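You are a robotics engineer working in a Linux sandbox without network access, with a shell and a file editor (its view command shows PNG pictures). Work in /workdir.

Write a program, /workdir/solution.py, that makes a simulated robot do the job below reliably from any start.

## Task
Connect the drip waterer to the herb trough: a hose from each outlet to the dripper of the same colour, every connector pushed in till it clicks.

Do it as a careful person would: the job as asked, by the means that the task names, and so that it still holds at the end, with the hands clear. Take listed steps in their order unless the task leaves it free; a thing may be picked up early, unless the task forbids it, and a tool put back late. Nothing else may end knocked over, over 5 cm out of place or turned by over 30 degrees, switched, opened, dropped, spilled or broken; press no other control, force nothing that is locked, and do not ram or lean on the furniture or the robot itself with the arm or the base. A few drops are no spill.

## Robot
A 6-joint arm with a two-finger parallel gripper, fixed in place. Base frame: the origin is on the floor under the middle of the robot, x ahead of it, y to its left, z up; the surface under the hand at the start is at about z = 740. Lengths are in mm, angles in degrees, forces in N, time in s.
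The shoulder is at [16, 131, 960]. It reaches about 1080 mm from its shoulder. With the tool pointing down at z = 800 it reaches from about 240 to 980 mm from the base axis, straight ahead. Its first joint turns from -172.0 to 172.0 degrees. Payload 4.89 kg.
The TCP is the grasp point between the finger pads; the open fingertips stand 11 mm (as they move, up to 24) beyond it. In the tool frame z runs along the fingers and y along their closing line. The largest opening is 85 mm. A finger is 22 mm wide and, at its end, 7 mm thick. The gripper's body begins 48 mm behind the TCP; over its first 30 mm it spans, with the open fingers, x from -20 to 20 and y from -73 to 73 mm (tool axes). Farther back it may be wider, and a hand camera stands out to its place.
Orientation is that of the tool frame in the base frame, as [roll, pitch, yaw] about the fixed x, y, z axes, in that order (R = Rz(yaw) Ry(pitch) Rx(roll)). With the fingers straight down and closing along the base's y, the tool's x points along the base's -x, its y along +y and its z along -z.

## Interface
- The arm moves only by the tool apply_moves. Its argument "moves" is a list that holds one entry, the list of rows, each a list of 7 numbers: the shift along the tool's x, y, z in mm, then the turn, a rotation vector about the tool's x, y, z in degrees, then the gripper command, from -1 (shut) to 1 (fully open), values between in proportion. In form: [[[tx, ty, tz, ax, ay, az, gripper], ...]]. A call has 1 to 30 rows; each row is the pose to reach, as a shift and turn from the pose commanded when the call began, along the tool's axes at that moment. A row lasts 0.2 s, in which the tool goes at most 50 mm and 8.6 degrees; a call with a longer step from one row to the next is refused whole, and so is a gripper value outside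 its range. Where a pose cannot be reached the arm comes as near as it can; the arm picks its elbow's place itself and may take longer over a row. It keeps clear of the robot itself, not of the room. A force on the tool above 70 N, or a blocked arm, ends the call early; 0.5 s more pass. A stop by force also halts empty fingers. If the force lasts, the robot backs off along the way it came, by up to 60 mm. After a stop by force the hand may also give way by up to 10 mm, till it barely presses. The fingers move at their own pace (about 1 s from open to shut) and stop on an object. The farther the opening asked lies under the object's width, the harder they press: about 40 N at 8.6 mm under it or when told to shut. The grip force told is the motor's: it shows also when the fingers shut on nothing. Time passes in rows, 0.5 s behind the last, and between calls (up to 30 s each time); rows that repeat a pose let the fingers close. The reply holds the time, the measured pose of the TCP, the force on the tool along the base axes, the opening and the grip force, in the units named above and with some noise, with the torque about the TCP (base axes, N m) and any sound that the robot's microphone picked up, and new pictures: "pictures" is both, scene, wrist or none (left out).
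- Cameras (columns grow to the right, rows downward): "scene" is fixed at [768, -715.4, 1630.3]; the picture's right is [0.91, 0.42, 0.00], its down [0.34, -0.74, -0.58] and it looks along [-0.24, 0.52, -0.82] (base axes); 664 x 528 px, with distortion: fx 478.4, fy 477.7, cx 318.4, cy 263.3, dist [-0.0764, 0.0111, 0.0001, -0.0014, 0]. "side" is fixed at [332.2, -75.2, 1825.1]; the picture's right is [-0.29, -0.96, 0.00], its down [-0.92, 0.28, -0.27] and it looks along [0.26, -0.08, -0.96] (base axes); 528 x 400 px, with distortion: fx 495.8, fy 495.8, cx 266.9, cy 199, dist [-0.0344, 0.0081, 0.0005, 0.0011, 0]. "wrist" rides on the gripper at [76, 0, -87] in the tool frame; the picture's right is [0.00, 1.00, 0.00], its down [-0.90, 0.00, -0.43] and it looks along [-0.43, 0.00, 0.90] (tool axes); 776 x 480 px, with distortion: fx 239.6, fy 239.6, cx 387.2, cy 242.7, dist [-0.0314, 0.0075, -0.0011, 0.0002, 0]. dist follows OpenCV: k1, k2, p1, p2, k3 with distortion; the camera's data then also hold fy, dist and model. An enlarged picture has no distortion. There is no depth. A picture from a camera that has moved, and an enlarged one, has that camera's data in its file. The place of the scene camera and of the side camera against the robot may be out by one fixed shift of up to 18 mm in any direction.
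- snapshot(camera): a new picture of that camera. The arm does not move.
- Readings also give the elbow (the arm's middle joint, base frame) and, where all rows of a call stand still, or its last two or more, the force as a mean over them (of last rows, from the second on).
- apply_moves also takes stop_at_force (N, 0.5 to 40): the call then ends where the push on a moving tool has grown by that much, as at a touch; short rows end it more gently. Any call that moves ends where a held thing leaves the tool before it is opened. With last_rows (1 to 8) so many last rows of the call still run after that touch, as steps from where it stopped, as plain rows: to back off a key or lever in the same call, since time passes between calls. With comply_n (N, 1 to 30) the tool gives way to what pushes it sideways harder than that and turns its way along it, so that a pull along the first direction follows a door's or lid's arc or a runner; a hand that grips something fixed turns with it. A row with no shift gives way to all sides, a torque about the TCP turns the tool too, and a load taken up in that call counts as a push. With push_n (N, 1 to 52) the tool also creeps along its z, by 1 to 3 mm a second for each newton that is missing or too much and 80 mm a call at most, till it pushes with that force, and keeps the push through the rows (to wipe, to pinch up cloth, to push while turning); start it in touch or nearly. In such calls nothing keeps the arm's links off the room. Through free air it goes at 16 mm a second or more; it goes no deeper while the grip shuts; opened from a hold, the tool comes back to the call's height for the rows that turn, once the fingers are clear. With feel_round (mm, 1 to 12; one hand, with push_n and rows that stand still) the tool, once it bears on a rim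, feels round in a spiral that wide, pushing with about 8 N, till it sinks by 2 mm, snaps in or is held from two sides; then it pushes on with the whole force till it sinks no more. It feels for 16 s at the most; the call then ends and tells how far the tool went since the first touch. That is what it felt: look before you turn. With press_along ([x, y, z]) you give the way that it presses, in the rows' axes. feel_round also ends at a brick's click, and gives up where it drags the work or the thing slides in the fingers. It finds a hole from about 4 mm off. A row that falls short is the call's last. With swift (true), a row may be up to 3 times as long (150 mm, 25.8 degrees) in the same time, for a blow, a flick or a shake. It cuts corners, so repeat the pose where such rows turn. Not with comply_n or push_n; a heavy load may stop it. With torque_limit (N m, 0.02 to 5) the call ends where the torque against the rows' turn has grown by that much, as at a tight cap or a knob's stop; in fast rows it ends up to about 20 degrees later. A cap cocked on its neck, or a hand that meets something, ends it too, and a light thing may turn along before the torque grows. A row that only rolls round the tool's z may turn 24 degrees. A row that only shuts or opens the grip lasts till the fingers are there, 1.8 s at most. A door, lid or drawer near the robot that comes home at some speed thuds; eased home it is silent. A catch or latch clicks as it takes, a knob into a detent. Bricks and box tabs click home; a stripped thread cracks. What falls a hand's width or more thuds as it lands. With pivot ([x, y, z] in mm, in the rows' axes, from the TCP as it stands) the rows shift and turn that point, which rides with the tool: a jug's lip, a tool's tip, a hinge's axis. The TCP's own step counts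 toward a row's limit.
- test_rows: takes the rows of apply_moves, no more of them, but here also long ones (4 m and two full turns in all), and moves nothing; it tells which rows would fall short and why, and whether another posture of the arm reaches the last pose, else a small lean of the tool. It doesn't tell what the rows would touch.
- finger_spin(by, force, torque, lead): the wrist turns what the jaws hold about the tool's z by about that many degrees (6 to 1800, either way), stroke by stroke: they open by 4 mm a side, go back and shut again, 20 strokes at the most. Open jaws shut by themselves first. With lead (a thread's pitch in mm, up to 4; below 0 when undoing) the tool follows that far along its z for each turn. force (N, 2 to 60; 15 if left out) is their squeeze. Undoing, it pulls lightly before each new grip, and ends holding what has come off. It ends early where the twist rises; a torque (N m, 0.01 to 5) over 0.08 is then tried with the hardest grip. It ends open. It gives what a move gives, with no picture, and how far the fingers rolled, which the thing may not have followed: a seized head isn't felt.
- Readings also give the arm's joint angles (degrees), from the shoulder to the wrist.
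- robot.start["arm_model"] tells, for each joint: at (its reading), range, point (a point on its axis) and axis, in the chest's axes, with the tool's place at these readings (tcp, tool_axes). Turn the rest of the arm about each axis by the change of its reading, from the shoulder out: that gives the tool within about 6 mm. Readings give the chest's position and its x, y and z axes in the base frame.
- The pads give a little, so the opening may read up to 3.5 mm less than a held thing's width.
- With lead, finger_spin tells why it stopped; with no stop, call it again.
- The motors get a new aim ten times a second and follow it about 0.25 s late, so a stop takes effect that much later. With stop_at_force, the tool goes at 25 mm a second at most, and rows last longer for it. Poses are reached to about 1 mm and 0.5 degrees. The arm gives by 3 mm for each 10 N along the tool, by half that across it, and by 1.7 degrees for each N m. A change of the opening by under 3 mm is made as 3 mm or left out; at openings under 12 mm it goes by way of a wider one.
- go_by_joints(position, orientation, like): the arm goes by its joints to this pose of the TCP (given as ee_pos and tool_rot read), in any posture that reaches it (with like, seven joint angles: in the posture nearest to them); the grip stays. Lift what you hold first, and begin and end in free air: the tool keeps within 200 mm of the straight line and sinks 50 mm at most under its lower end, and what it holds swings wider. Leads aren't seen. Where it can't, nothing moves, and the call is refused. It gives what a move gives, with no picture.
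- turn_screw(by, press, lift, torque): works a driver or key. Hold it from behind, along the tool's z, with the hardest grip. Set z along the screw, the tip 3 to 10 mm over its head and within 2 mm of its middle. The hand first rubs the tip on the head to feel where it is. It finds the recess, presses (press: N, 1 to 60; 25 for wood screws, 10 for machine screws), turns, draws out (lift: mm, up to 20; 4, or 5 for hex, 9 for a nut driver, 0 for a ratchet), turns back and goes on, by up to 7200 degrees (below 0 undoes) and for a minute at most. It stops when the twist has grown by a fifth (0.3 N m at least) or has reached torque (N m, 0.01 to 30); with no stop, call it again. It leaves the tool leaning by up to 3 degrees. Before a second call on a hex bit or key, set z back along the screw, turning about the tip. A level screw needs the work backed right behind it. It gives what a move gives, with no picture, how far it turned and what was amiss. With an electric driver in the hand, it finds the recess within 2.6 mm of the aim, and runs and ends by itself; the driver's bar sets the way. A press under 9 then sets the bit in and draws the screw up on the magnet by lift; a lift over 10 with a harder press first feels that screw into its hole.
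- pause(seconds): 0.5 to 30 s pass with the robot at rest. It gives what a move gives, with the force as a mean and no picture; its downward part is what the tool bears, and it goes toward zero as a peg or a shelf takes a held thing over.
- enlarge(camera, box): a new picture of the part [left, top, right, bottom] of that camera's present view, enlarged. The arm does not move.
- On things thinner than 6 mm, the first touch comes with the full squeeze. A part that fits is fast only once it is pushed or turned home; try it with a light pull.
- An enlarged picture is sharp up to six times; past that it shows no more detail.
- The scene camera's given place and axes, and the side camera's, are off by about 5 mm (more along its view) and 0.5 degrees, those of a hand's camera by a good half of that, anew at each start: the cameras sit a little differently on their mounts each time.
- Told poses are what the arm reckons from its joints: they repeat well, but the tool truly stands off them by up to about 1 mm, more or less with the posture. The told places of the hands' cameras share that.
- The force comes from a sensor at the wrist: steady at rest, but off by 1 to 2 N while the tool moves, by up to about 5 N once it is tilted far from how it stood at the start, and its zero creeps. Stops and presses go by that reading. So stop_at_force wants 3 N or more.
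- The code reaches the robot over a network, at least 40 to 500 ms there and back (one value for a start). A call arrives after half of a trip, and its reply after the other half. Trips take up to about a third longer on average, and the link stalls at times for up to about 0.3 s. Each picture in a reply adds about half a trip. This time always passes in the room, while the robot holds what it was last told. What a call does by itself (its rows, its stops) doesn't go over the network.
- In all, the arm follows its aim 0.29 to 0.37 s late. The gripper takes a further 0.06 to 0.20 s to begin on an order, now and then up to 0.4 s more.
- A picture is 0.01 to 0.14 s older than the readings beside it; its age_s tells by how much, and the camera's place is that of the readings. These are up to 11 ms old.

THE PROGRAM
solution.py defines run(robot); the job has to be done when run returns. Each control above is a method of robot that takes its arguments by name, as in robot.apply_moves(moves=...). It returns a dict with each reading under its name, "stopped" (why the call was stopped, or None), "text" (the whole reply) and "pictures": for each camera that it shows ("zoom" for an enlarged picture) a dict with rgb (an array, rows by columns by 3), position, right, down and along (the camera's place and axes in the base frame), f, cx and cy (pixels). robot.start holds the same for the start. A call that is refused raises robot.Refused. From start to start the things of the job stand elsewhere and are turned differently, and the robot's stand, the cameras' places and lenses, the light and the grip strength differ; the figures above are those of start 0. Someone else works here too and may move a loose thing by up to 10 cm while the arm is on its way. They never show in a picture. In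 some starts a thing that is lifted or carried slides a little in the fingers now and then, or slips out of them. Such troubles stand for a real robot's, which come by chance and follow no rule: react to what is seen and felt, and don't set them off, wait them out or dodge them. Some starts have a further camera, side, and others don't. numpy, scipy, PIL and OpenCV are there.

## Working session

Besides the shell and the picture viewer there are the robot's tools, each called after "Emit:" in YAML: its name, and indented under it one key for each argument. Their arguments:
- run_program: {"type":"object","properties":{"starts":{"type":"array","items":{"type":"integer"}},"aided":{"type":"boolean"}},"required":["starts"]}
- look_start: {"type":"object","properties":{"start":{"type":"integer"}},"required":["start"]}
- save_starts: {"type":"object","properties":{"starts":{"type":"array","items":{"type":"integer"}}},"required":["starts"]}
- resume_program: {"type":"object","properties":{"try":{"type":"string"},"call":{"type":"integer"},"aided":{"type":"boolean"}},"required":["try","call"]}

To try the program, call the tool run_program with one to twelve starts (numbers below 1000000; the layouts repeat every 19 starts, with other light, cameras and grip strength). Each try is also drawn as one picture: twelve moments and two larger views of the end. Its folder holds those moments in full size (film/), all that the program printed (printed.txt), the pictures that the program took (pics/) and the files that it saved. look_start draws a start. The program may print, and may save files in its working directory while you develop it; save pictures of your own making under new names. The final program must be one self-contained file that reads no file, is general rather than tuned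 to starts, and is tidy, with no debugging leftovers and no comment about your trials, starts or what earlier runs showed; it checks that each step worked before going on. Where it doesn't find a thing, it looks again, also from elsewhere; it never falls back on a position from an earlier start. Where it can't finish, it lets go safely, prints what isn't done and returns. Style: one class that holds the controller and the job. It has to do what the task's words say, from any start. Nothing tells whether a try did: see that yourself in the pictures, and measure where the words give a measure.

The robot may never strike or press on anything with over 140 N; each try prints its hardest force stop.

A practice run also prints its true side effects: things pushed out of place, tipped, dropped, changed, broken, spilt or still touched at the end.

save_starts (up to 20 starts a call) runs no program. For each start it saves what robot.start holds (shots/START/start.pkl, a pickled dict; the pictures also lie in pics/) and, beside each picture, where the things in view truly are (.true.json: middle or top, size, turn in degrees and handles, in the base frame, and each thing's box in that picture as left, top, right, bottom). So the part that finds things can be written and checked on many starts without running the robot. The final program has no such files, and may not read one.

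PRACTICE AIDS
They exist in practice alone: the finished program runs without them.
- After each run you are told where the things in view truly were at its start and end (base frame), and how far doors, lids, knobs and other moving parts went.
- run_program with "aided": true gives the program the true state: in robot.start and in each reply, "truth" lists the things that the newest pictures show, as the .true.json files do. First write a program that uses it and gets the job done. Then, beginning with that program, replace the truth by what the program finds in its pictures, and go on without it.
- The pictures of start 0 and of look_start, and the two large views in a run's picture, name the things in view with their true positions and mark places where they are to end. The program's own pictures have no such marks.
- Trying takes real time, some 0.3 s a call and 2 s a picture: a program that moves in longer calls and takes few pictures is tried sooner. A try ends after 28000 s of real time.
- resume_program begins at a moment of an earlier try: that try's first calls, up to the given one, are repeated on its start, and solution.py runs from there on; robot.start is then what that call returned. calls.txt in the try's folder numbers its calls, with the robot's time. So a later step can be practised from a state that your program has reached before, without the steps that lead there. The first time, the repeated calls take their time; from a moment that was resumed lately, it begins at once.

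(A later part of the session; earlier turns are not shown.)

```bash
mkdir -p /workdir/dev; cd /workdir; cat > dev/base.py <<'EOF'
import numpy as np, cv2, pickle, time
from scipy.spatial.transform import Rotation as Rot
Z=np.array([0,0,1.0])
def unit(v): return np.asarray(v,float)/np.linalg.norm(v)
def frame(z,x):
    z=unit(z); x=unit(x-np.dot(x,z)*z); return np.column_stack([x,np.cross(z,x),z])
class B:
    def __init__(s,robot):
        s.r=robot; s.grip=1.0; s.take(robot.start); s.n=0
    def take(s,rep):
        s.rep=rep; s.p=np.array(rep['ee_pos'],float); s.R=Rot.from_euler('xyz',rep['tool_rot'],degrees=True).as_matrix(); return rep
    def go(s,p,R=None,grip=None,step=40,turn=8,hold=0,say=True,**kw):
        R=s.R if R is None else R
        if grip is not None: s.grip=grip
        while True:
            d=s.R.T@(np.array(p)-s.p); w=Rot.from_matrix(s.R.T@R).as_rotvec(degrees=True)
            n=max(1,int(np.ceil(max(np.linalg.norm(d)/step,np.linalg.norm(w)/turn))))
            m=min(n,30-hold)
            rows=[list(map(float,np.r_[d*k/n,w*k/n,s.grip])) for k in range(1,m+1)]
            rows+=[rows[-1]]*hold
            t=time.time()
            rep=s.take(s.r.apply_moves(moves=[rows],**kw))
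            if say: print('go',np.round(p,1),'->',rep['ee_pos'],rep['tool_rot'],'F',rep['ft_force'],'w',rep['width'],rep['finger_force'],'q',rep['joint angles'],rep['stopped'],'t',rep['time'],round(time.time()-t,1))
            if m==n or rep['stopped']: return rep
    def save(s,name,rep):
        d={k:v for k,v in rep.items()}
        d['_p']=s.p; d['_R']=s.R
        pickle.dump(d,open(name+'.pkl','wb'))
    def snap(s,name,cam='wrist'):
        rep=s.r.snapshot(camera=cam); s.save(name,rep); return rep
    def zoom(s,name,box,cam='wrist'):
        rep=s.r.enlarge(camera=cam,box=[int(b) for b in box]); s.save(name,rep); return rep
def project(c,P):
    d=np.asarray(P,float)-c['position']; x=d@c['right']; y=d@c['down']; z=d@c['along']
    x,y=x/z,y/z
    if 'dist' in c and c['dist'] is not None:
        k1,k2,p1,p2,k3=c['dist']; r=x*x+y*y; g=1+k1*r+k2*r*r+k3*r**3
        x,y=x*g+2*p1*x*y+p2*(r+2*x*x), y*g+p1*(r+2*y*y)+2*p2*x*y
    return np.stack([c['f']*x+c['cx'],c.get('fy',c['f'])*y+c['cy']],-1)
EOF
cat > dev/e1.py <<'EOF'
def run(robot):
    b=B(robot)
    W=np.array([539,-41,750.]); a=np.radians(2.4); u=np.array([np.cos(a),np.sin(a),0]); v=np.cross(Z,u)
    R0=frame(-Z,-u)
    def view(name,P,R,dist,half=65):
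        look=R@np.array([-.43,0,.9]); 
        # target a little above the picture's middle so the fingers stay out of the way
        look=R@unit(np.array([-.2,0,.98]))
        b.go(P-look*dist-R@np.array([76,0,-87.]),R,hold=1)
        rep=b.snap(name); c=rep['pictures']['wrist']; q=project(c,P)
        rep=b.zoom(name+'_z',[q[0]-half,q[1]-half*.62,q[0]+half,q[1]+half*.62])
        print({k:(v.shape if k=='rgb' else v) for k,v in rep['pictures']['zoom'].items()}, list(rep))
    C=np.array([499,203,757.])
    view('con',C,R0,190)
    view('all',W+80*u+84*Z,R0,300,200)
    view('wat',W+84*Z,R0,190)
    view('tro',W+160*u+84*Z,R0,220)
    R1=frame(-Z+u,-Z)
    view('wat45',W+84*Z,R1,220)
    view('tro45',W+160*u+84*Z,R1,280)
    b.zoom('grip',[0,0,300,300],'scene')
    print(b.rep['text'])
    print(robot.test_rows(moves=[[[0,0,900,0,0,0,1]]]))
EOF
cat dev/base.py dev/e1.py > solution.py
```

```text
(no output)
```

Emit:
run_program:
  starts: [6]
  aided: true

```text
start 6: the program ran to its end; ended at 13 s after 20 calls; force stops 0; side effects: none; picture: runs/002_start6/film.png
truly, at the start (base frame, mm): drip hose middle [611.0, 348.0, 754.0]; hose connector middle [492.0, 362.0, 757.0], turned -87.0 degrees; hose connector middle [494.0, 322.0, 757.0], turned -88.0 degrees; drip hose middle [614.0, 268.0, 754.0]; hose connector middle [495.0, 282.0, 757.0], turned -87.0 degrees; hose connector middle [497.0, 242.0, 757.0], turned -88.0 degrees; drip hose middle [618.0, 188.0, 754.0]; hose connector middle [499.0, 203.0, 757.0], turned -87.0 degrees; hose connector middle [501.0, 163.0, 757.0], turned -88.0 degrees; drip hose middle [638.0, -277.0, 754.0]; hose connector middle [519.0, -262.0, 757.0], turned -87.0 degrees; hose connector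 middle [521.0, -302.0, 757.0], turned -88.0 degrees; drip hose middle [642.0, -367.0, 754.0]; hose connector middle [523.0, -352.0, 757.0], turned -87.0 degrees; hose connector middle [525.0, -392.0, 757.0], turned -88.0 degrees; drip waterer middle [539.0, -41.0, 792.0], turned -88.0 degrees
truly, at the end (base frame, mm): drip hose middle [611.0, 348.0, 754.0]; hose connector middle [492.0, 362.0, 757.0], turned -87.0 degrees; hose connector middle [494.0, 322.0, 757.0], turned -88.0 degrees; drip hose middle [614.0, 268.0, 754.0]; hose connector middle [495.0, 282.0, 757.0], turned -87.0 degrees; hose connector middle [497.0, 242.0, 757.0], turned -88.0 degrees; drip hose middle [618.0, 188.0, 754.0]; hose connector middle [499.0, 203.0, 757.0], turned -87.0 degrees; hose connector middle [501.0, 163.0, 757.0], turned -88.0 degrees; drip hose middle [638.0, -277.0, 754.0]; hose connector middle [519.0, -262.0, 757.0], turned -87.0 degrees; hose connector middle [521.0, -302.0, 757.0], turned -88.0 degrees; drip hose middle [642.0, -367.0, 754.0]; hose connector middle [523.0, -352.0, 757.0], turned -87.0 degrees; hose connector middle [525.0, -392.0, 757.0], turned -88.0 degrees; drip waterer middle [539.0, -41.0, 792.0], turned -88.0 degrees
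'drip hose', 'centre': [611.0, 348.0, 754.0], 'corners': [[700.0, 366.0, 753.0], [511.0, 363.0, 757.0], [513.0, 323.0, 757.0], [698.0, 338.0, 753.0]], 'top_z': 757.0}, {'name': 'hose connector', 'centre': [492.0, 362.0, 757.0], 'size': [14.0, 14.0, 43.0], 'yaw': -87.0, 'tilt': 90, 'foot_top_z': [750.0, 764.0]}, {'name': 'hose connector', 'centre': [494.0, 322.0, 757.0], 'size': [14.0, 14.0, 43.0], 'yaw': -88.0, 'tilt': 90, 'foot_top_z': [750.0, 764.0]}, {'name': 'drip hose', 'centre': [614.0, 268.0, 754.0], 'corners': [[703.0, 286.0, 753.0], [515.0, 283.0, 757.0], [517.0, 243.0, 757.0], [701.0, 258.0, 753.0]], 'top_z': 757.0}, {'name': 'hose connector', 'centre': [495.0, 282.0, 757.0], 'size': [14.0, 14.0, 43.0], 'yaw': -87.0, 'tilt': 90, 'foot_top_z': [750.0, 764.0]}, {'name': 'hose connector', 'centre': [497.0, 242.0, 757.0], 'size': [14.0, 14.0, 43.0], 'yaw': -88.0, 'tilt': 90, 'foot_top_z': [750.0, 764.0]}, {'name': 'drip hose', 'centre': [618.0, 188.0, 754.0], 'corners': [[707.0, 206.0, 753.0], [518.0, 203.0, 757.0], [520.0, 163.0, 757.0], [705.0, 178.0, 753.0]], 'top_z': 757.0}, {'name': 'hose connector', 'centre': [499.0, 203.0, 757.0], 'size': [14.0, 14.0, 43.0], 'yaw': -87.0, 'tilt': 90, 'foot_top_z': [750.0, 764.0]}, {'name': 'hose connector', 'centre': [501.0, 163.0, 757.0], 'size': [14.0, 14.0, 43.0], 'yaw': -88.0, 'tilt': 90, 'foot_top_z': [750.0, 764.0]}, {'name': 'drip hose', 'centre': [638.0, -277.0, 754.0], 'corners': [[727.0, -259.0, 753.0], [539.0, -261.0, 757.0], [540.0, -301.0, 757.0], [725.0, -287.0, 753.0]], 'top_z': 757.0}, {'name': 'hose connector', 'centre': [519.0, -262.0, 757.0], 'size': [14.0, 14.0, 43.0], 'yaw': -87.0, 'tilt': 90, 'foot_top_z': [750.0, 764.0]}, {'name': 'hose connector', 'centre': [521.0, -302.0, 757.0], 'size': [14.0, 14.0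, 43.0], 'yaw': -88.0, 'tilt': 90, 'foot_top_z': [750.0, 764.0]}, {'name': 'drip hose', 'centre': [642.0, -367.0, 754.0], 'corners': [[731.0, -349.0, 753.0], [543.0, -351.0, 757.0], [544.0, -391.0, 757.0], [729.0, -377.0, 753.0]], 'top_z': 757.0}, {'name': 'hose connector', 'centre': [523.0, -352.0, 757.0], 'size': [14.0, 14.0, 43.0], 'yaw': -87.0, 'tilt': 90, 'foot_top_z': [750.0, 764.0]}, {'name': 'hose connector', 'centre': [525.0, -392.0, 757.0], 'size': [14.0, 14.0, 43.0], 'yaw': -88.0, 'tilt': 90, 'foot_top_z': [750.0, 764.0]}, {'name': 'drip waterer', 'centre': [539.0, -41.0, 792.0], 'size': [214.0, 94.0, 84.0], 'yaw': -88.0, 'tilt': 0, 'foot_top_z': [750.0, 834.0]}], 'pictures': {}}
```

```bash
cd /workdir; ls runs/002_start6 runs/002_start6/pics; cut -c1-420 runs/002_start6/printed.txt | grep -v truth | head -60; cat runs/002_start6/calls.txt | cut -c1-150 | head -8
```

```text
runs/002_start6:
all.pkl
all_z.pkl
calls.txt
con.pkl
con_z.pkl
film
film.png
grip.pkl
pics
printed.txt
solution.py
tro.pkl
tro45.pkl
tro45_z.pkl
tro_z.pkl
wat.pkl
wat45.pkl
wat45_z.pkl
wat_z.pkl

runs/002_start6/pics:
000_scene.json
000_scene.png
000_side.json
000_side.png
000_wrist.json
000_wrist.png
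002_wrist.json
002_wrist.png
003_zoom.json
003_zoom.png
005_wrist.json
005_wrist.png
006_zoom.json
006_zoom.png
009_wrist.json
009_wrist.png
010_zoom.json
010_zoom.png
012_wrist.json
012_wrist.png
013_zoom.json
013_zoom.png
015_wrist.json
015_wrist.png
016_zoom.json
016_zoom.png
019_wrist.json
019_wrist.png
020_zoom.json
020_zoom.png
021_zoom.json
021_zoom.png
go [537.  204.6 856.2] -> [536.8, 204.4, 856.3] [179.9, 0.3, -177.7] F [0.1, -0.4, 0.1] w 85.3 0.1 q [8.2, 15.9, 0.0, 117.8, 134.0, 89.9, 5.9] None t 2.1 0.7
go [ 634.9  -37.  1040.9] -> [636.3, -36.5, 1040.9] [-179.9, -0.2, -177.7] F [0.1, -1.3, -0.1] w 85.3 0.1 q [-16.9, 11.1, 0.0, 92.7, 103.6, 90.2, -19.3] None t 4.8 0.7
go [577.  -39.4 933.2] -> [577.1, -39.3, 933.4] [-179.9, -0.2, -177.7] F [0.1, -1.1, -0.3] w 85.3 0.0 q [-19.2, 9.1, 0.0, 112.3, 121.2, 90.2, -21.5] None t 6.7 0.6
go [730.8 -33.  962.6] -> [730.6, -32.1, 963.1] [179.9, 0.2, -177.2] F [-0.5, -0.4, -0.8] w 85.3 0.0 q [-14.3, 26.5, 0.0, 83.8, 110.4, 89.9, -17.1] None t 8.5 0.5
go [470.8 -43.9 947.5] -> [470.8, -43.0, 947.3] [-179.9, 44.9, -177.5] F [0.1, -1.3, -0.6] w 85.3 0.0 q [-45.0, -17.3, 0.0, 157.9, 174.7, 58.7, -37.6] None t 11.1 0.8
go [580.6 -39.3 980.6] -> [581.0, -39.8, 981.3] [-179.9, 44.9, -177.5] F [0.6, -1.9, -0.5] w 85.3 0.1 q [-29.9, -0.8, 0.0, 140.0, 179.2, 67.9, -24.2] None t 12.8 0.6
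time: 12.8
ee_pos: [581.0, -39.8, 981.3]
tool_rot: [-179.9, 44.9, -177.5]
ft_force: [0.6, -1.9, -0.5]
torque: [0.17, -0.02, 0.22]
width: 85.3
finger_force: 0.1
joint angles: [-29.9, -0.8, 0.0, 140.0, 179.2, 67.9, -24.2]
elbow: [57.9, 9.0, 1385.2]
joints allow a turn about the tool's z of: [200.0, -150.0]
chest position: [-0.1, 0.0, 960.1]
chest axes: [[1.0, 0.0, 0.0], [0.0, 1.0, 0.0], [0.0, 0.0, 1.0]]
1 2.1 s apply_moves
2 2.2 s snapshot
3 2.3 s enlarge
4 4.8 s apply_moves
5 4.8 s snapshot
6 5.0 s enlarge
7 6.7 s apply_moves
8 6.7 s snapshot
```

View /workdir/runs/002_start6/pics/002_wrist.png

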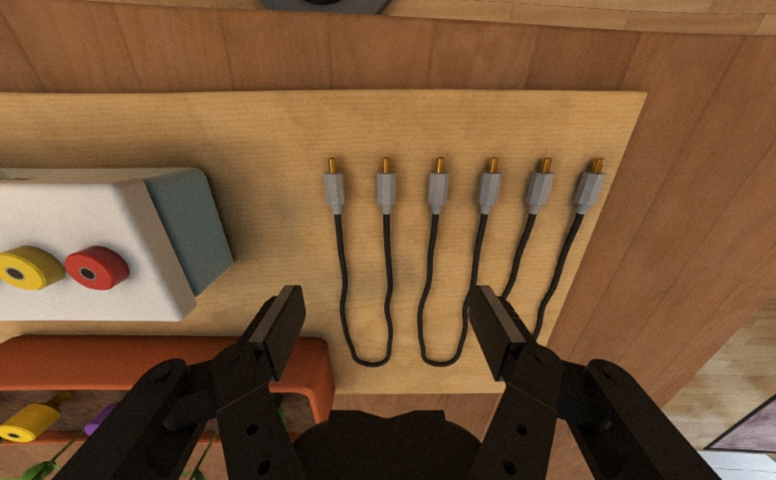

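View /workdir/runs/002_start6/pics/003_zoom.png

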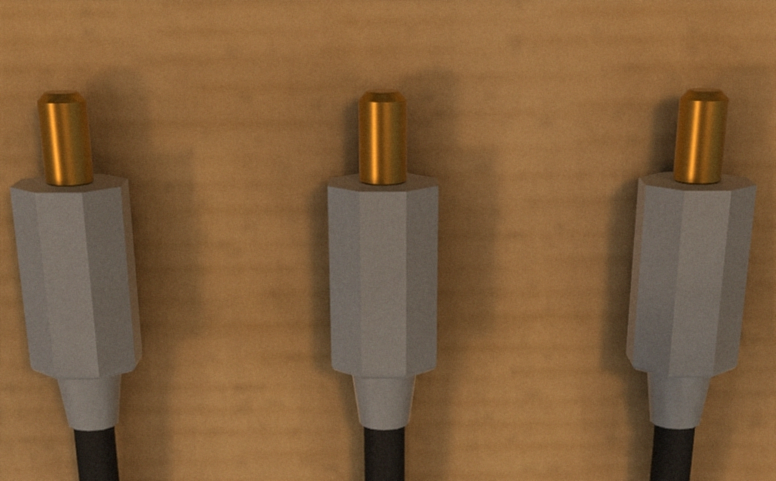

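View /workdir/runs/002_start6/pics/006_zoom.png

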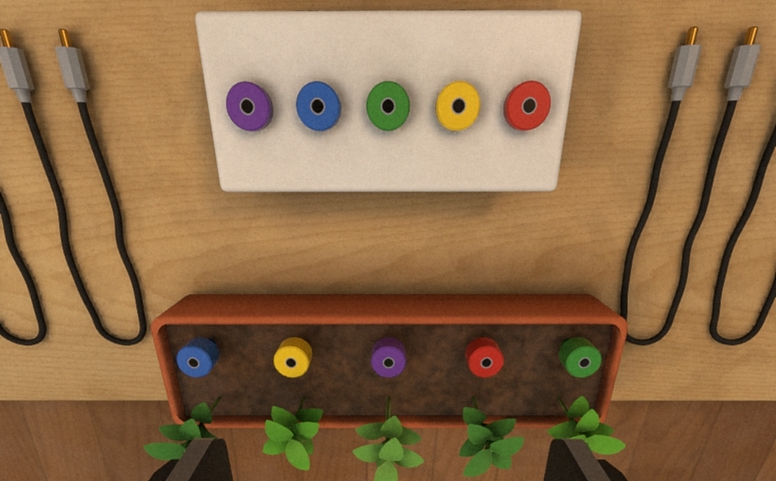

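View /workdir/runs/002_start6/pics/016_zoom.png

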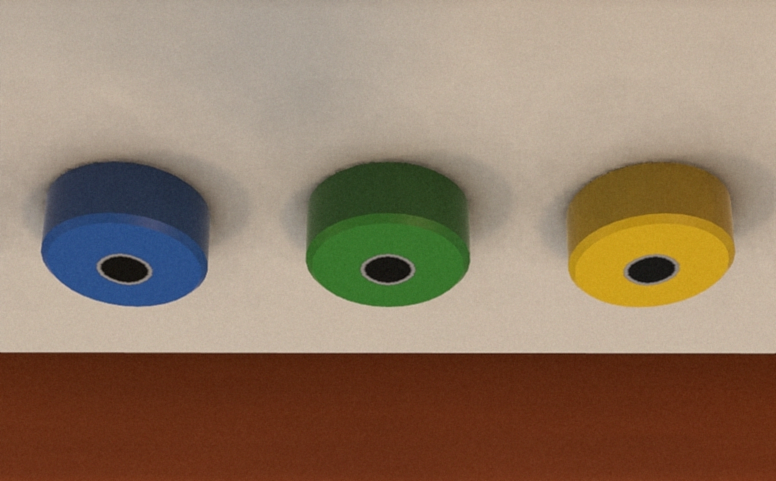

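View /workdir/runs/002_start6/pics/020_zoom.png

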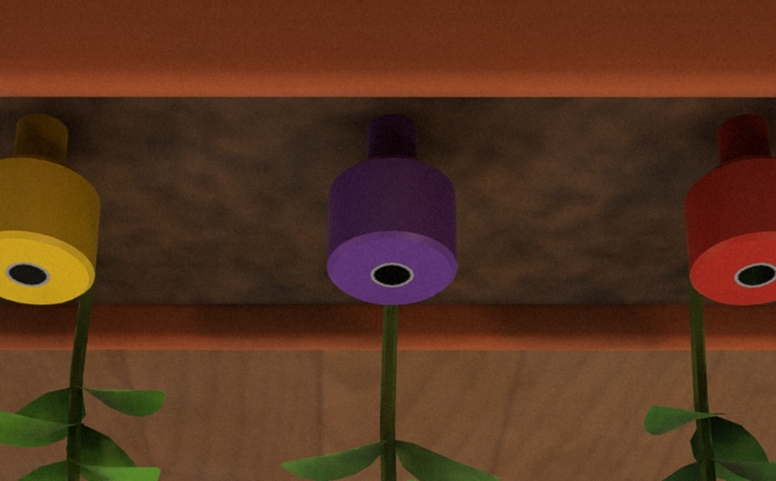

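```bash
cd /workdir; cat runs/002_start6/pics/003_zoom.json; echo; cat runs/002_start6/pics/006_zoom.json; echo;  cat runs/002_start6/pics/002_wrist.json; echo; grep -n "rgb" runs/002_start6/printed.txt | head -1 | cut -c1-900; tail -2 runs/002_start6/printed.txt | cut -c1-700; tail -1 runs/002_start6/printed.txt | cut -c1-700
```

```text
{"position": [460.5, 201.2, 943.8], "right": [-0.0402, 0.9992, 0.0018], "down": [0.9004, 0.0355, 0.4337], "along": [0.4333, 0.0191, -0.901], "f": 1411.9, "cx": 389.1, "cy": 597.1, "age_s": 0.029}
{"position": [560.8, -39.5, 1129.3], "right": [-0.0416, 0.9992, -0.0023], "down": [0.9042, 0.0386, 0.4253], "along": [0.425, 0.0157, -0.9051], "f": 452.2, "cx": 388.6, "cy": 358.0, "age_s": 0.029}
{"position": [460.6, 201.1, 943.8], "right": [-0.0402, 0.9992, 0.002], "down": [0.9004, 0.0355, 0.4336], "along": [0.4332, 0.0193, -0.9011], "f": 239.6, "cx": 387.2, "cy": 242.7, "fy": 239.6, "dist": [-0.0314, 0.0075, -0.0011, 0.0002, 0], "model": "radial", "age_s": 0.039}
2:{'position': array([460.5, 201.2, 943.8]), 'right': array([-0.0402,  0.9992,  0.0018]), 'down': array([0.9004, 0.0355, 0.4337]), 'along': array([ 0.4333,  0.0191, -0.901 ]), 'f': 1411.9, 'cx': 389.1, 'cy': 597.1, 'age_s': 0.029, 'rgb': (481, 776, 3)} ['stopped', 'text', '5.89 times; it has an f, cx and cy of its own', 'truth', 'pictures']
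chest axes: [[1.0, 0.0, 0.0], [0.0, 1.0, 0.0], [0.0, 0.0, 1.0]]
{'stopped': None, 'text': 'would fall short: row 1 (row 1: joint 2 at its end (1 is at the shoulder); short by 234.0 mm and 0.0 degrees; no clear posture reaches the last pose from here)', 'would fall short': 'row 1 (row 1: joint 2 at its end (1 is at the shoulder); short by 234.0 mm and 0.0 degrees; no clear posture reaches the last pose from here)', 'truth': [{'name': 'drip hose', 'centre': [611.0, 348.0, 754.0], 'corners': [[700.0, 366.0, 753.0], [511.0, 363.0, 757.0], [513.0, 323.0, 757.0], [698.0, 338.0, 753.0]], 'top_z': 757.0}, {'name': 'hose connector', 'centre': [492.0, 362.0, 757.0], 'size': [14.0, 14.0, 43.0], 'yaw': -87.0, 'tilt': 90, 'foot_top_z': [750.0, 764.0]}, {'name': 'hose
{'stopped': None, 'text': 'would fall short: row 1 (row 1: joint 2 at its end (1 is at the shoulder); short by 234.0 mm and 0.0 degrees; no clear posture reaches the last pose from here)', 'would fall short': 'row 1 (row 1: joint 2 at its end (1 is at the shoulder); short by 234.0 mm and 0.0 degrees; no clear posture reaches the last pose from here)', 'truth': [{'name': 'drip hose', 'centre': [611.0, 348.0, 754.0], 'corners': [[700.0, 366.0, 753.0], [511.0, 363.0, 757.0], [513.0, 323.0, 757.0], [698.0, 338.0, 753.0]], 'top_z': 757.0}, {'name': 'hose connector', 'centre': [492.0, 362.0, 757.0], 'size': [14.0, 14.0, 43.0], 'yaw': -87.0, 'tilt': 90, 'foot_top_z': [750.0, 764.0]}, {'name': 'hose
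```

```bash
cd /workdir; cat > dev/t1.py <<'EOF'
exec(open('dev/base.py').read())
def cam(n,k='zoom'): return pickle.load(open(f'runs/002_start6/{n}.pkl','rb'))['pictures'][k]
def ray(c,q): return unit(c['along']+c['right']*(q[0]-c['cx'])/c['f']+c['down']*(q[1]-c['cy'])/c['f'])
def tri(obs):
    A=0;b=0
    for c,q in obs:
        d=ray(c,q); M=np.eye(3)-np.outer(d,d); A=A+M; b=b+M@c['position']
    return np.linalg.solve(A,b)
a,w,t=cam('all_z'),cam('wat45_z'),cam('tro45_z')
for qa,qb in [((317.5,106),(124,269)),((387.5,106),(388,269)),((458.5,106),(652,269.5))]: print(tri([(a,qa),(w,qb)]))
for qa,qb in [((291,362.5),(27,274)),((388,362.5),(392,275)),((486,363),(756,275))]: print(tri([(a,qa),(t,qb)]))
c=cam('con_z')
def hit(c,q,z): d=ray(c,q); return c['position']+d*(z-c['position'][2])/d[2]
for q,z in [((383,92),760),((383,186),760),((383,191),764),((383,377),764),((385,428),761),((329,186),760),((438,186),760),((359,140),757),((407,140),757),((365,460),757),((405,460),757)]: print(q,hit(c,q,z).round(1))
for q in [(306,258),(470,258),(361,269),(415,269),(365,269),(411,269)]: print(hit(w,q,834).round(1))
for q in [(198,13),(581,12),(222,190),(556,190)]: print(hit(a,q,824).round(1))
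for q in [(152,325),(628,325),(170,425),(610,425)]: print(hit(a,q,814).round(1))
EOF
python3 dev/t1.py
```

```text
[542.27372442 -81.31331493 837.10168737]
[540.63373249 -41.50991709 837.02563632]
[538.96440682  -1.41908521 837.03652653]
[ 703.39651538 -103.94903398  839.43208346]
[700.36423554 -34.58012391 839.61902103]
[697.98263344  35.17153361 839.15072062]
(383, 92) [479.9 201.6 760. ]
(383, 186) [491.1 202.  760. ]
(383, 191) [491.1 202.  764. ]
(383, 377) [514.9 202.9 764. ]
(385, 428) [523.  203.5 761. ]
(329, 186) [491.4 195.2 760. ]
(438, 186) [490.9 209.  760. ]
(359, 140) [486.1 198.7 757. ]
(407, 140) [485.8 204.8 757. ]
(365, 460) [529.1 200.9 757. ]
(405, 460) [528.9 206.5 757. ]
[542.9 -53.9 834. ]
[541.7 -28.8 834. ]
[545.5 -45.4 834. ]
[545.2 -37.  834. ]
[545.5 -44.8 834. ]
[545.2 -37.7 834. ]
[ 499.3 -147.6  824. ]
[490.3  62.5 824. ]
[ 590.8 -144.9  824. ]
[581.9  67.  824. ]
[ 689.2 -211.5  814. ]
[674.2 142.8 814. ]
[ 777.9 -212.6  814. ]
[762.2 151.4 814. ]
```

```bash
cd /workdir; cat > dev/e2.py <<'EOF'
def run(robot):
    b=B(robot)
    W=np.array([539,-41,750.]); a=np.radians(2.4); u=np.array([np.cos(a),np.sin(a),0]); v=np.cross(Z,u)
    sc=robot.start['pictures']['scene']
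    def scene(name,P,half=70):
        q=project(sc,P); b.zoom(name,[q[0]-half,q[1]-half*.8,q[0]+half,q[1]+half*.8],'scene')
    th=np.radians(45)
    C=np.array([501,163,757.])+2.5*u
    zt=-np.cos(th)*u-np.sin(th)*Z
    R=frame(zt,Z)
    E=C.copy(); E[2]=751.5+11*np.cos(th)
    P=E-24*zt
    g=lambda w:w/42.5-1
    b.go(P-zt*60+30*Z,R,grip=g(36),hold=2)
    b.snap('pre')
    b.go(P+15*Z,R,hold=1)
    rep=b.go(P-10*Z,R,step=2,stop_at_force=4); print(rep['text'])
    scene('touch',C)
    b.go(P,R,hold=1); b.go(P,R,hold=1)
    b.snap('pre2')
    rep=b.go(b.p,R,grip=-1,hold=4); print(rep['text'])
    scene('grasp',C); b.snap('held')
    b.go(P+40*Z,R,step=15)
    b.zoom('heldz',[387-65,240,387+65,320])
    S=W+80*v+84*Z
    R2=Rot.from_rotvec(-np.pi/2*v).as_matrix()@R
    print(R2)
    rel=R.T@(C-24*(-u)*-1-P)   # tip
    tip=C-24*u; rel=R.T@(tip-P)
    b.go(P+160*Z,R,step=25); scene('up',C,150)
    b.go(S+25*Z-R2@rel,R2,step=20,turn=6,hold=2); scene('over',S,150)
    b.snap('over_w'); b.zoom('over_z',[387-65,230,387+65,310])
    b.go(S+4*Z-R2@rel,R2,hold=2);b.go(S+4*Z-R2@rel,R2,hold=1)
    b.zoom('over_z2',[387-65,230,387+65,310]); scene('over2',S,55)
    rep=b.r.apply_moves(moves=[[[0,0,0,0,0,0,-1]]*5],push_n=25,feel_round=4,press_along=list(map(float,b.R.T@-Z))); b.take(rep); print(rep['text'])
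    b.zoom('in_z',[387-65,230,387+65,310]); scene('in',S,55)
    rep=b.go(b.p,b.R,grip=g(36),hold=3); print(rep['text'])
    b.go(b.p-R2[:,2]*80,R2,step=15)
    scene('out',S,170); b.snap('out_w')
    b.go(W+60*u+350*Z+100*v,frame(-Z,-u),hold=1); b.snap('top'); b.snap('scene','scene')
EOF
cat dev/base.py dev/e2.py > solution.py
```

```text
(no output)
```

Emit:
run_program:
  starts: [6]

```text
start 6: the program ran to its end; ended at 32 s after 33 calls; force stops 0; side effects: none; picture: runs/003_start6/film.png
truly, at the start (base frame, mm): drip hose middle [611.0, 348.0, 754.0]; hose connector middle [492.0, 362.0, 757.0], turned -87.0 degrees; hose connector middle [494.0, 322.0, 757.0], turned -88.0 degrees; drip hose middle [614.0, 268.0, 754.0]; hose connector middle [495.0, 282.0, 757.0], turned -87.0 degrees; hose connector middle [497.0, 242.0, 757.0], turned -88.0 degrees; drip hose middle [618.0, 188.0, 754.0]; hose connector middle [499.0, 203.0, 757.0], turned -87.0 degrees; hose connector middle [501.0, 163.0, 757.0], turned -88.0 degrees; drip hose middle [638.0, -277.0, 754.0]; hose connector middle [519.0, -262.0, 757.0], turned -87.0 degrees; hose connector middle [521.0, -302.0, 757.0], turned -88.0 degrees; drip hose middle [642.0, -367.0, 754.0]; hose connector middle [523.0, -352.0, 757.0], turned -87.0 degrees; hose connector middle [525.0, -392.0, 757.0], turned -88.0 degrees; drip waterer middle [539.0, -41.0, 792.0], turned -88.0 degrees
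truly, at the end (base frame, mm): drip hose middle [611.0, 348.0, 754.0]; hose connector middle [492.0, 362.0, 757.0], turned -87.0 degrees; hose connector middle [494.0, 322.0, 757.0], turned -88.0 degrees; drip hose middle [614.0, 268.0, 754.0]; hose connector middle [495.0, 282.0, 757.0], turned -87.0 degrees; hose connector middle [497.0, 242.0, 757.0], turned -88.0 degrees; drip hose middle [545.0, 124.0, 899.0]; hose connector middle [519.0, 78.0, 769.0], turned -85.0 degrees; hose connector middle [536.0, 40.0, 851.0], turned -83.0 degrees; drip hose middle [638.0, -277.0, 754.0]; hose connector middle [519.0, -262.0, 757.0], turned -87.0 degrees; hose connector middle [521.0, -302.0, 757.0], turned -88.0 degrees; drip hose middle [642.0, -367.0, 754.0]; hose connector middle [523.0, -352.0, 757.0], turned -87.0 degrees; hose connector middle [525.0, -392.0, 757.0], turned -88.0 degrees; drip waterer middle [539.0, -41.0, 792.0], turned -87.0 degrees
-> [520.0, 164.0, 816.5] [180.0, -45.1, -177.8] F [-1.1, -0.7, -0.7] w 13.9 32.5 q [3.3, 37.6, 0.0, 90.0, 82.4, 89.2, 0.8] None t 12.1 1.7
[[-7.06486528e-01 -4.18756537e-02  7.06486528e-01]
 [-2.96105587e-02  9.99122830e-01  2.96105587e-02]
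 [-7.07106781e-01  3.90936455e-18 -7.07106781e-01]]
go [520.5 163.8 936.2] -> [520.0, 163.2, 936.3] [180.0, -45.0, -177.3] F [-2.2, -1.4, -0.9] w 13.9 31.7 q [3.3, 29.3, 0.0, 83.6, 67.9, 89.6, 0.5] None t 13.8 2.6
go [516.4  38.1 900. ] -> [516.6, 38.4, 899.9] [179.7, 45.3, -177.8] F [0.1, -1.5, -0.8] w 13.9 31.7 q [-21.8, 9.6, 0.0, 154.3, 206.6, 72.9, -17.4] None t 18.2 5.7
go [516.4  38.1 879. ] -> [516.6, 37.5, 878.9] [-179.8, 44.7, -177.5] F [0.3, -1.6, -0.9] w 13.9 31.6 q [-21.6, 15.4, 0.0, 154.6, 212.1, 73.5, -17.7] None t 19.8 2.1
go [516.4  38.1 879. ] -> [515.8, 38.7, 878.4] [179.8, 45.3, -177.8] F [0.3, -2.0, -0.4] w 13.9 31.6 q [-21.8, 16.1, 0.0, 155.0, 213.7, 73.0, -17.4] None t 20.9 1.1
time: 25.9
ee_pos: [514.7, 37.6, 865.8]
tool_rot: [-179.7, 50.5, -177.2]
ft_force: [1.5, -2.3, 1.2]
mean force: [-0.64, -1.9, 9.37]
torque: [0.18, -0.11, 0.28]
width: 13.9
finger_force: 31.7
joint angles: [-23.4, 27.5, 0.0, 156.8, 231.9, 70.4, -17.3]
elbow: [243.0, -72.0, 1337.0]
joints allow a turn about the tool's z of: [190.0, -150.0]
the tool went since the first touch: [-0.8, -1.0, -8.7]
chest position: [-0.0, -0.1, 960.1]
chest axes: [[1.0, -0.0001, 0.0], [0.0001, 1.0, 0.0], [0.0, 0.0, 1.0]]
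stopped in row 5: it sank and bears again, or is held from two sides; the commanded pose is now the measured one
go [514.7  37.6 865.8] -> [514.6, 37.7, 865.6] [-179.7, 50.5, -177.3] F [0.3, -2.1, -0.6] w 35.7 0.1 q [-23.4, 27.6, 0.0, 156.8, 232.0, 70.5, -17.3] None t 28.0 2.2
time: 28.0
ee_pos: [514.6, 37.7, 865.6]
tool_rot: [-179.7, 50.5, -177.3]
ft_force: [0.3, -2.1, -0.6]
mean force: [0.46, -2.25, -0.36]
torque: [0.18, -0.08, 0.28]
width: 35.7
finger_force: 0.1
joint angles: [-23.4, 27.6, 0.0, 156.8, 232.0, 70.5, -17.3]
elbow: [243.9, -72.0, 1337.0]
joints allow a turn about the tool's z of: [190.0, -150.0]
chest position: [-0.1, 0.0, 960.1]
chest axes: [[1.0, 0.0, 0.0], [0.0, 1.0, 0.0], [0.0, 0.0, 1.0]]
go [458.1  35.3 922.2] -> [494.1, 36.7, 886.1] [179.9, 48.6, -177.5] F [0.6, -1.9, -1.1] w 35.7 0.1 q [-25.3, 16.8, 0.0, 159.9, 221.7, 69.5, -19.3] None t 29.2 0.5
go [ 594.8   61.4 1100. ] -> [595.0, 62.3, 1100.4] [-179.9, -0.2, -177.7] F [-0.4, -1.0, 0.0] w 35.7 0.0 q [-7.7, 4.4, 0.0, 91.6, 95.8, 90.1, -10.0] None t 31.7 2.6
```

```bash
cd /workdir; head -50 runs/003_start6/printed.txt | grep -v chest| cut -c1-250; ls runs/003_start6/pics/*.png
cat > dev/mont.py <<'EOF'
import sys,cv2,numpy as np,glob
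def mont(files,out,cols=3,w=520,h=340):
    ims=[]
    for f in files:
        im=cv2.imread(f); s=min(w/im.shape[1],h/im.shape[0]); im=cv2.resize(im,None,fx=s,fy=s,interpolation=cv2.INTER_AREA)
        o=np.zeros((h,w,3),np.uint8); o[:im.shape[0],:im.shape[1]]=im[:h,:w]
        cv2.putText(o,f.split('/')[-1][:-4],(3,14),0,.45,(0,255,255),1); ims.append(o)
    while len(ims)%cols: ims.append(ims[0]*0)
    cv2.imwrite(out,np.vstack([np.hstack(ims[i:i+cols]) for i in range(0,len(ims),cols)]))
if __name__=='__main__':
    cols=int(sys.argv[1]); w=1500//cols
    mont(sys.argv[2:],'/tmp/m.png',cols,w,int(w*.66))
EOF
python3 dev/mont.py 4 $(ls runs/003_start6/pics/*.png | tail -n +4)
```

```text
go [562.8 165.6 848.7] -> [563.0, 165.3, 848.5] [-179.9, -45.1, -177.9] F [-1.9, -0.9, -0.2] w 36.4 0.0 q [3.2, 39.9, 0.0, 80.0, 74.9, 89.3, 0.8] None t 2.5 0.9
go [520.5 163.8 791.2] -> [520.2, 163.5, 791.8] [179.7, -44.8, -177.1] F [-1.9, -0.6, -0.2] w 36.4 0.0 q [3.3, 39.4, 0.0, 91.0, 85.7, 89.4, 0.3] None t 3.9 0.4
go [520.5 163.8 766.2] -> [520.2, 164.0, 774.5] [-179.7, -45.0, -177.6] F [-1.7, -0.7, 0.4] w 36.4 0.0 q [3.4, 41.2, 0.0, 91.1, 87.3, 89.5, 0.8] stopped in row 11: the force on the tool changed by as much as was asked; the commanded pose now lies on 
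time: 6.6
ee_pos: [520.2, 164.0, 774.5]
tool_rot: [-179.7, -45.0, -177.6]
ft_force: [-1.7, -0.7, 0.4]
torque: [0.08, -0.1, -0.08]
width: 36.4
finger_force: 0.0
joint angles: [3.4, 41.2, 0.0, 91.1, 87.3, 89.5, 0.8]
elbow: [338.9, 24.0, 1280.1]
joints allow a turn about the tool's z of: [170.0, -170.0]
stopped in row 11: the force on the tool changed by as much as was asked; the commanded pose now lies on the row's line, as far along as the tool got
go [520.5 163.8 776.2] -> [521.3, 163.7, 776.8] [-179.7, -45.0, -178.1] F [-1.4, -1.1, -1.0] w 36.4 0.1 q [3.3, 41.0, 0.0, 91.0, 87.1, 89.3, 1.0] None t 7.8 0.5
go [520.5 163.8 776.2] -> [520.3, 164.1, 775.5] [179.7, -44.8, -177.2] F [-1.3, -0.5, -0.6] w 36.4 0.2 q [3.3, 40.9, 0.0, 91.3, 87.4, 89.3, 0.4] None t 8.8 0.3
go [520.3 164.1 775.5] -> [520.3, 164.1, 775.4] [180.0, -45.3, -177.8] F [-1.9, -0.9, -0.1] w 13.9 32.3 q [3.3, 41.2, 0.0, 90.9, 86.8, 89.2, 0.8] None t 10.6 1.0
time: 10.6
ee_pos: [520.3, 164.1, 775.4]
tool_rot: [180.0, -45.3, -177.8]
ft_force: [-1.9, -0.9, -0.1]
mean force: [-1.68, -0.96, 0.23]
torque: [0.09, -0.14, -0.11]
width: 13.9
finger_force: 32.3
joint angles: [3.3, 41.2, 0.0, 90.9, 86.8, 89.2, 0.8]
elbow: [339.0, 23.0, 1279.9]
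joints allow a turn about the tool's z of: [170.0, -170.0]
go [520.5 163.8 816.2] -> [520.0, 164.0, 816.5] [180.0, -45.1, -177.8] F [-1.1, -0.7, -0.7] w 13.9 32.5 q [3.3, 37.6, 0.0, 90.0, 82.4, 89.2, 0.8] None t 12.1 1.7
[[-7.06486528e-01 -4.18756537e-02  7.06486528e-01]
 [-2.96105587e-02  9.99122830e-01  2.96105587e-02]
 [-7.07106781e-01  3.90936455e-18 -7.07106781e-01]]
go [520.5 163.8 936.2] -> [520.0, 163.2, 936.3] [180.0, -45.0, -177.3] F [-2.2, -1.4, -0.9] w 13.9 31.7 q [3.3, 29.3, 0.0, 83.6, 67.9, 89.6, 0.5] None t 13.8 2.6
go [516.4  38.1 900. ] -> [516.6, 38.4, 899.9] [179.7, 45.3, -177.8] F [0.1, -1.5, -0.8] w 13.9 31.7 q [-21.8, 9.6, 0.0, 154.3, 206.6, 72.9, -17.4] None t 18.2 5.7
go [516.4  38.1 879. ] -> [516.6, 37.5, 878.9] [-179.8, 44.7, -177.5] F [0.3, -1.6, -0.9] w 13.9 31.6 q [-21.6, 15.4, 0.0, 154.6, 212.1, 73.5, -17.7] None t 19.8 2.1
go [516.4  38.1 879. ] -> [515.8, 38.7, 878.4] [179.8, 45.3, -177.8] F [0.3, -2.0, -0.4] w 13.9 31.6 q [-21.8, 16.1, 0.0, 155.0, 213.7, 73.0, -17.4] None t 20.9 1.1
time: 25.9
ee_pos: [514.7, 37.6, 865.8]
tool_rot: [-179.7, 50.5, -177.2]
ft_force: [1.5, -2.3, 1.2]
mean force: [-0.64, -1.9, 9.37]
torque: [0.18, -0.11, 0.28]
width: 13.9
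finger_force: 31.7
joint angles: [-23.4, 27.5, 0.0, 156.8, 231.9, 70.4, -17.3]
elbow: [243.0, -72.0, 1337.0]
runs/003_start6/pics/000_scene.png
runs/003_start6/pics/000_side.png
runs/003_start6/pics/000_wrist.png
runs/003_start6/pics/002_wrist.png
runs/003_start6/pics/006_zoom.png
runs/003_start6/pics/009_wrist.png
runs/003_start6/pics/011_zoom.png
runs/003_start6/pics/012_wrist.png
runs/003_start6/pics/015_zoom.png
runs/003_start6/pics/017_zoom.png
runs/003_start6/pics/020_zoom.png
runs/003_start6/pics/021_wrist.png
runs/003_start6/pics/022_zoom.png
runs/003_start6/pics/025_zoom.png
runs/003_start6/pics/026_zoom.png
runs/003_start6/pics/029_zoom.png
runs/003_start6/pics/030_zoom.png
runs/003_start6/pics/033_zoom.png
runs/003_start6/pics/034_wrist.png
runs/003_start6/pics/037_wrist.png
runs/003_start6/pics/038_scene.png
```

View /tmp/m.png

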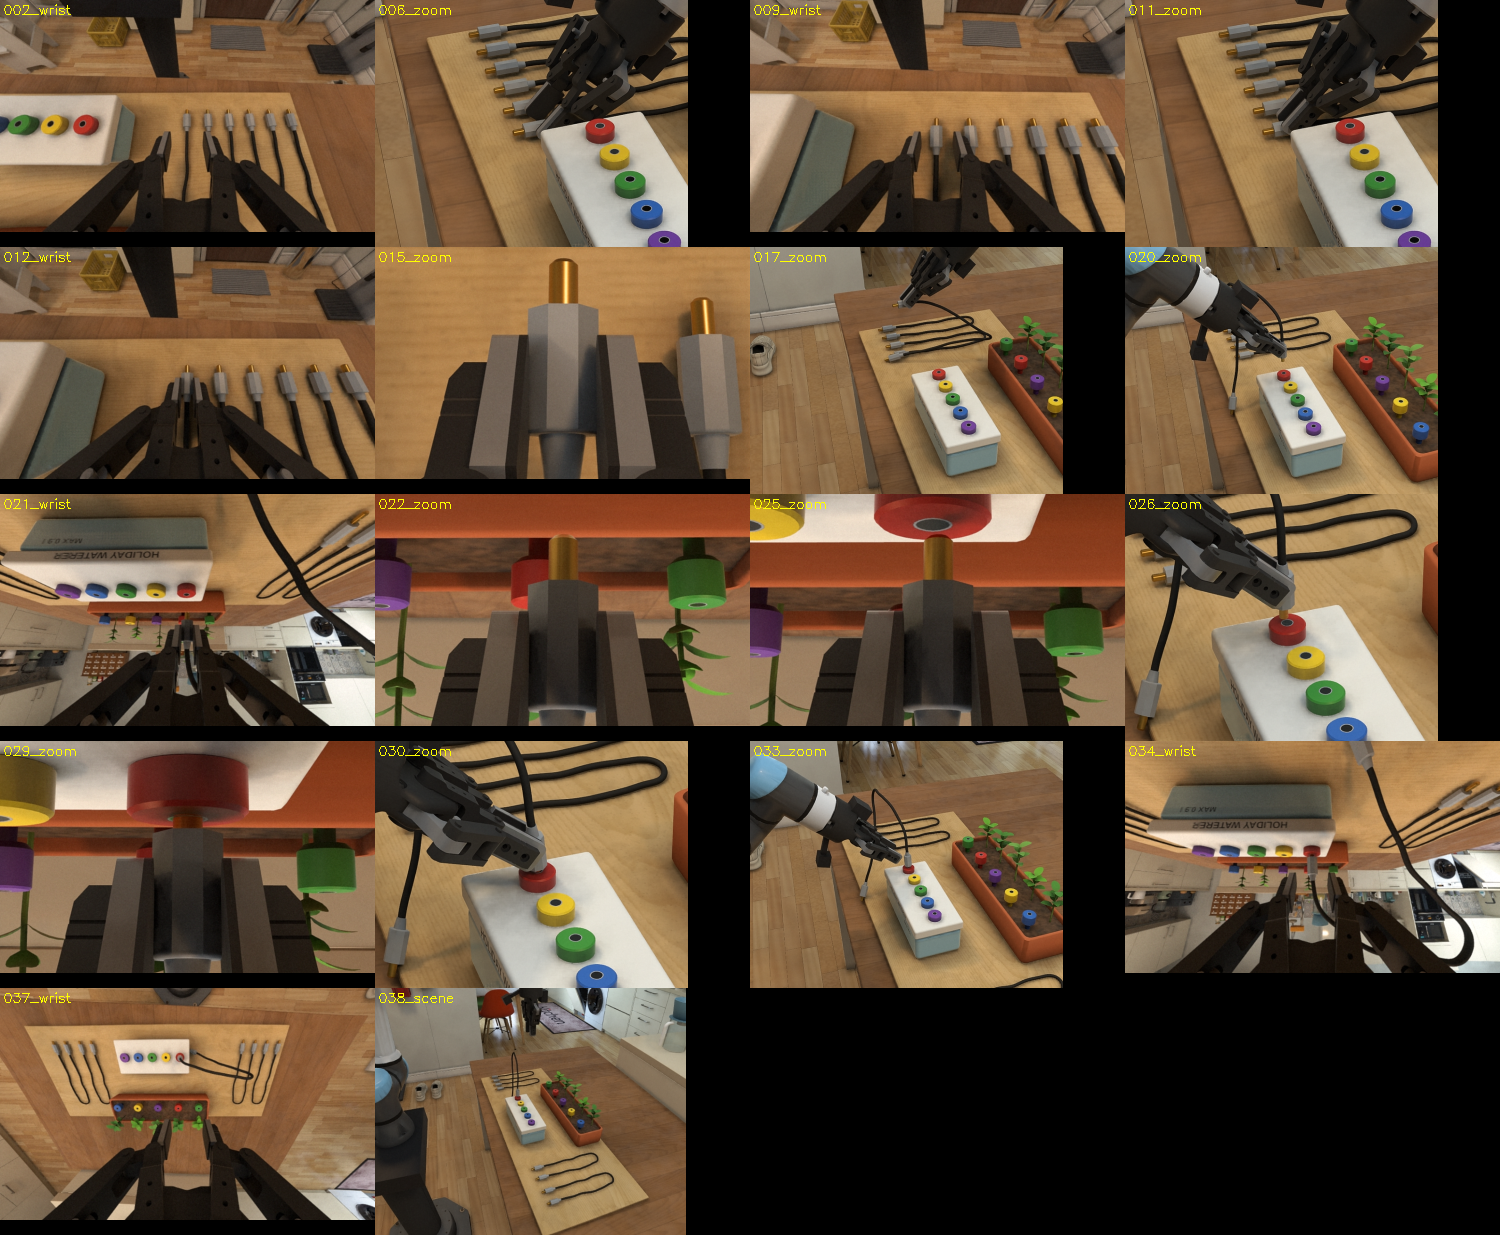

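```bash
cd /workdir; P=runs/003_start6/pics; python3 dev/mont.py 2 $P/017_zoom.png $P/020_zoom.png $P/033_zoom.png $P/037_wrist.png $P/038_scene.png $P/029_zoom.png
```

```text
(no output)
```

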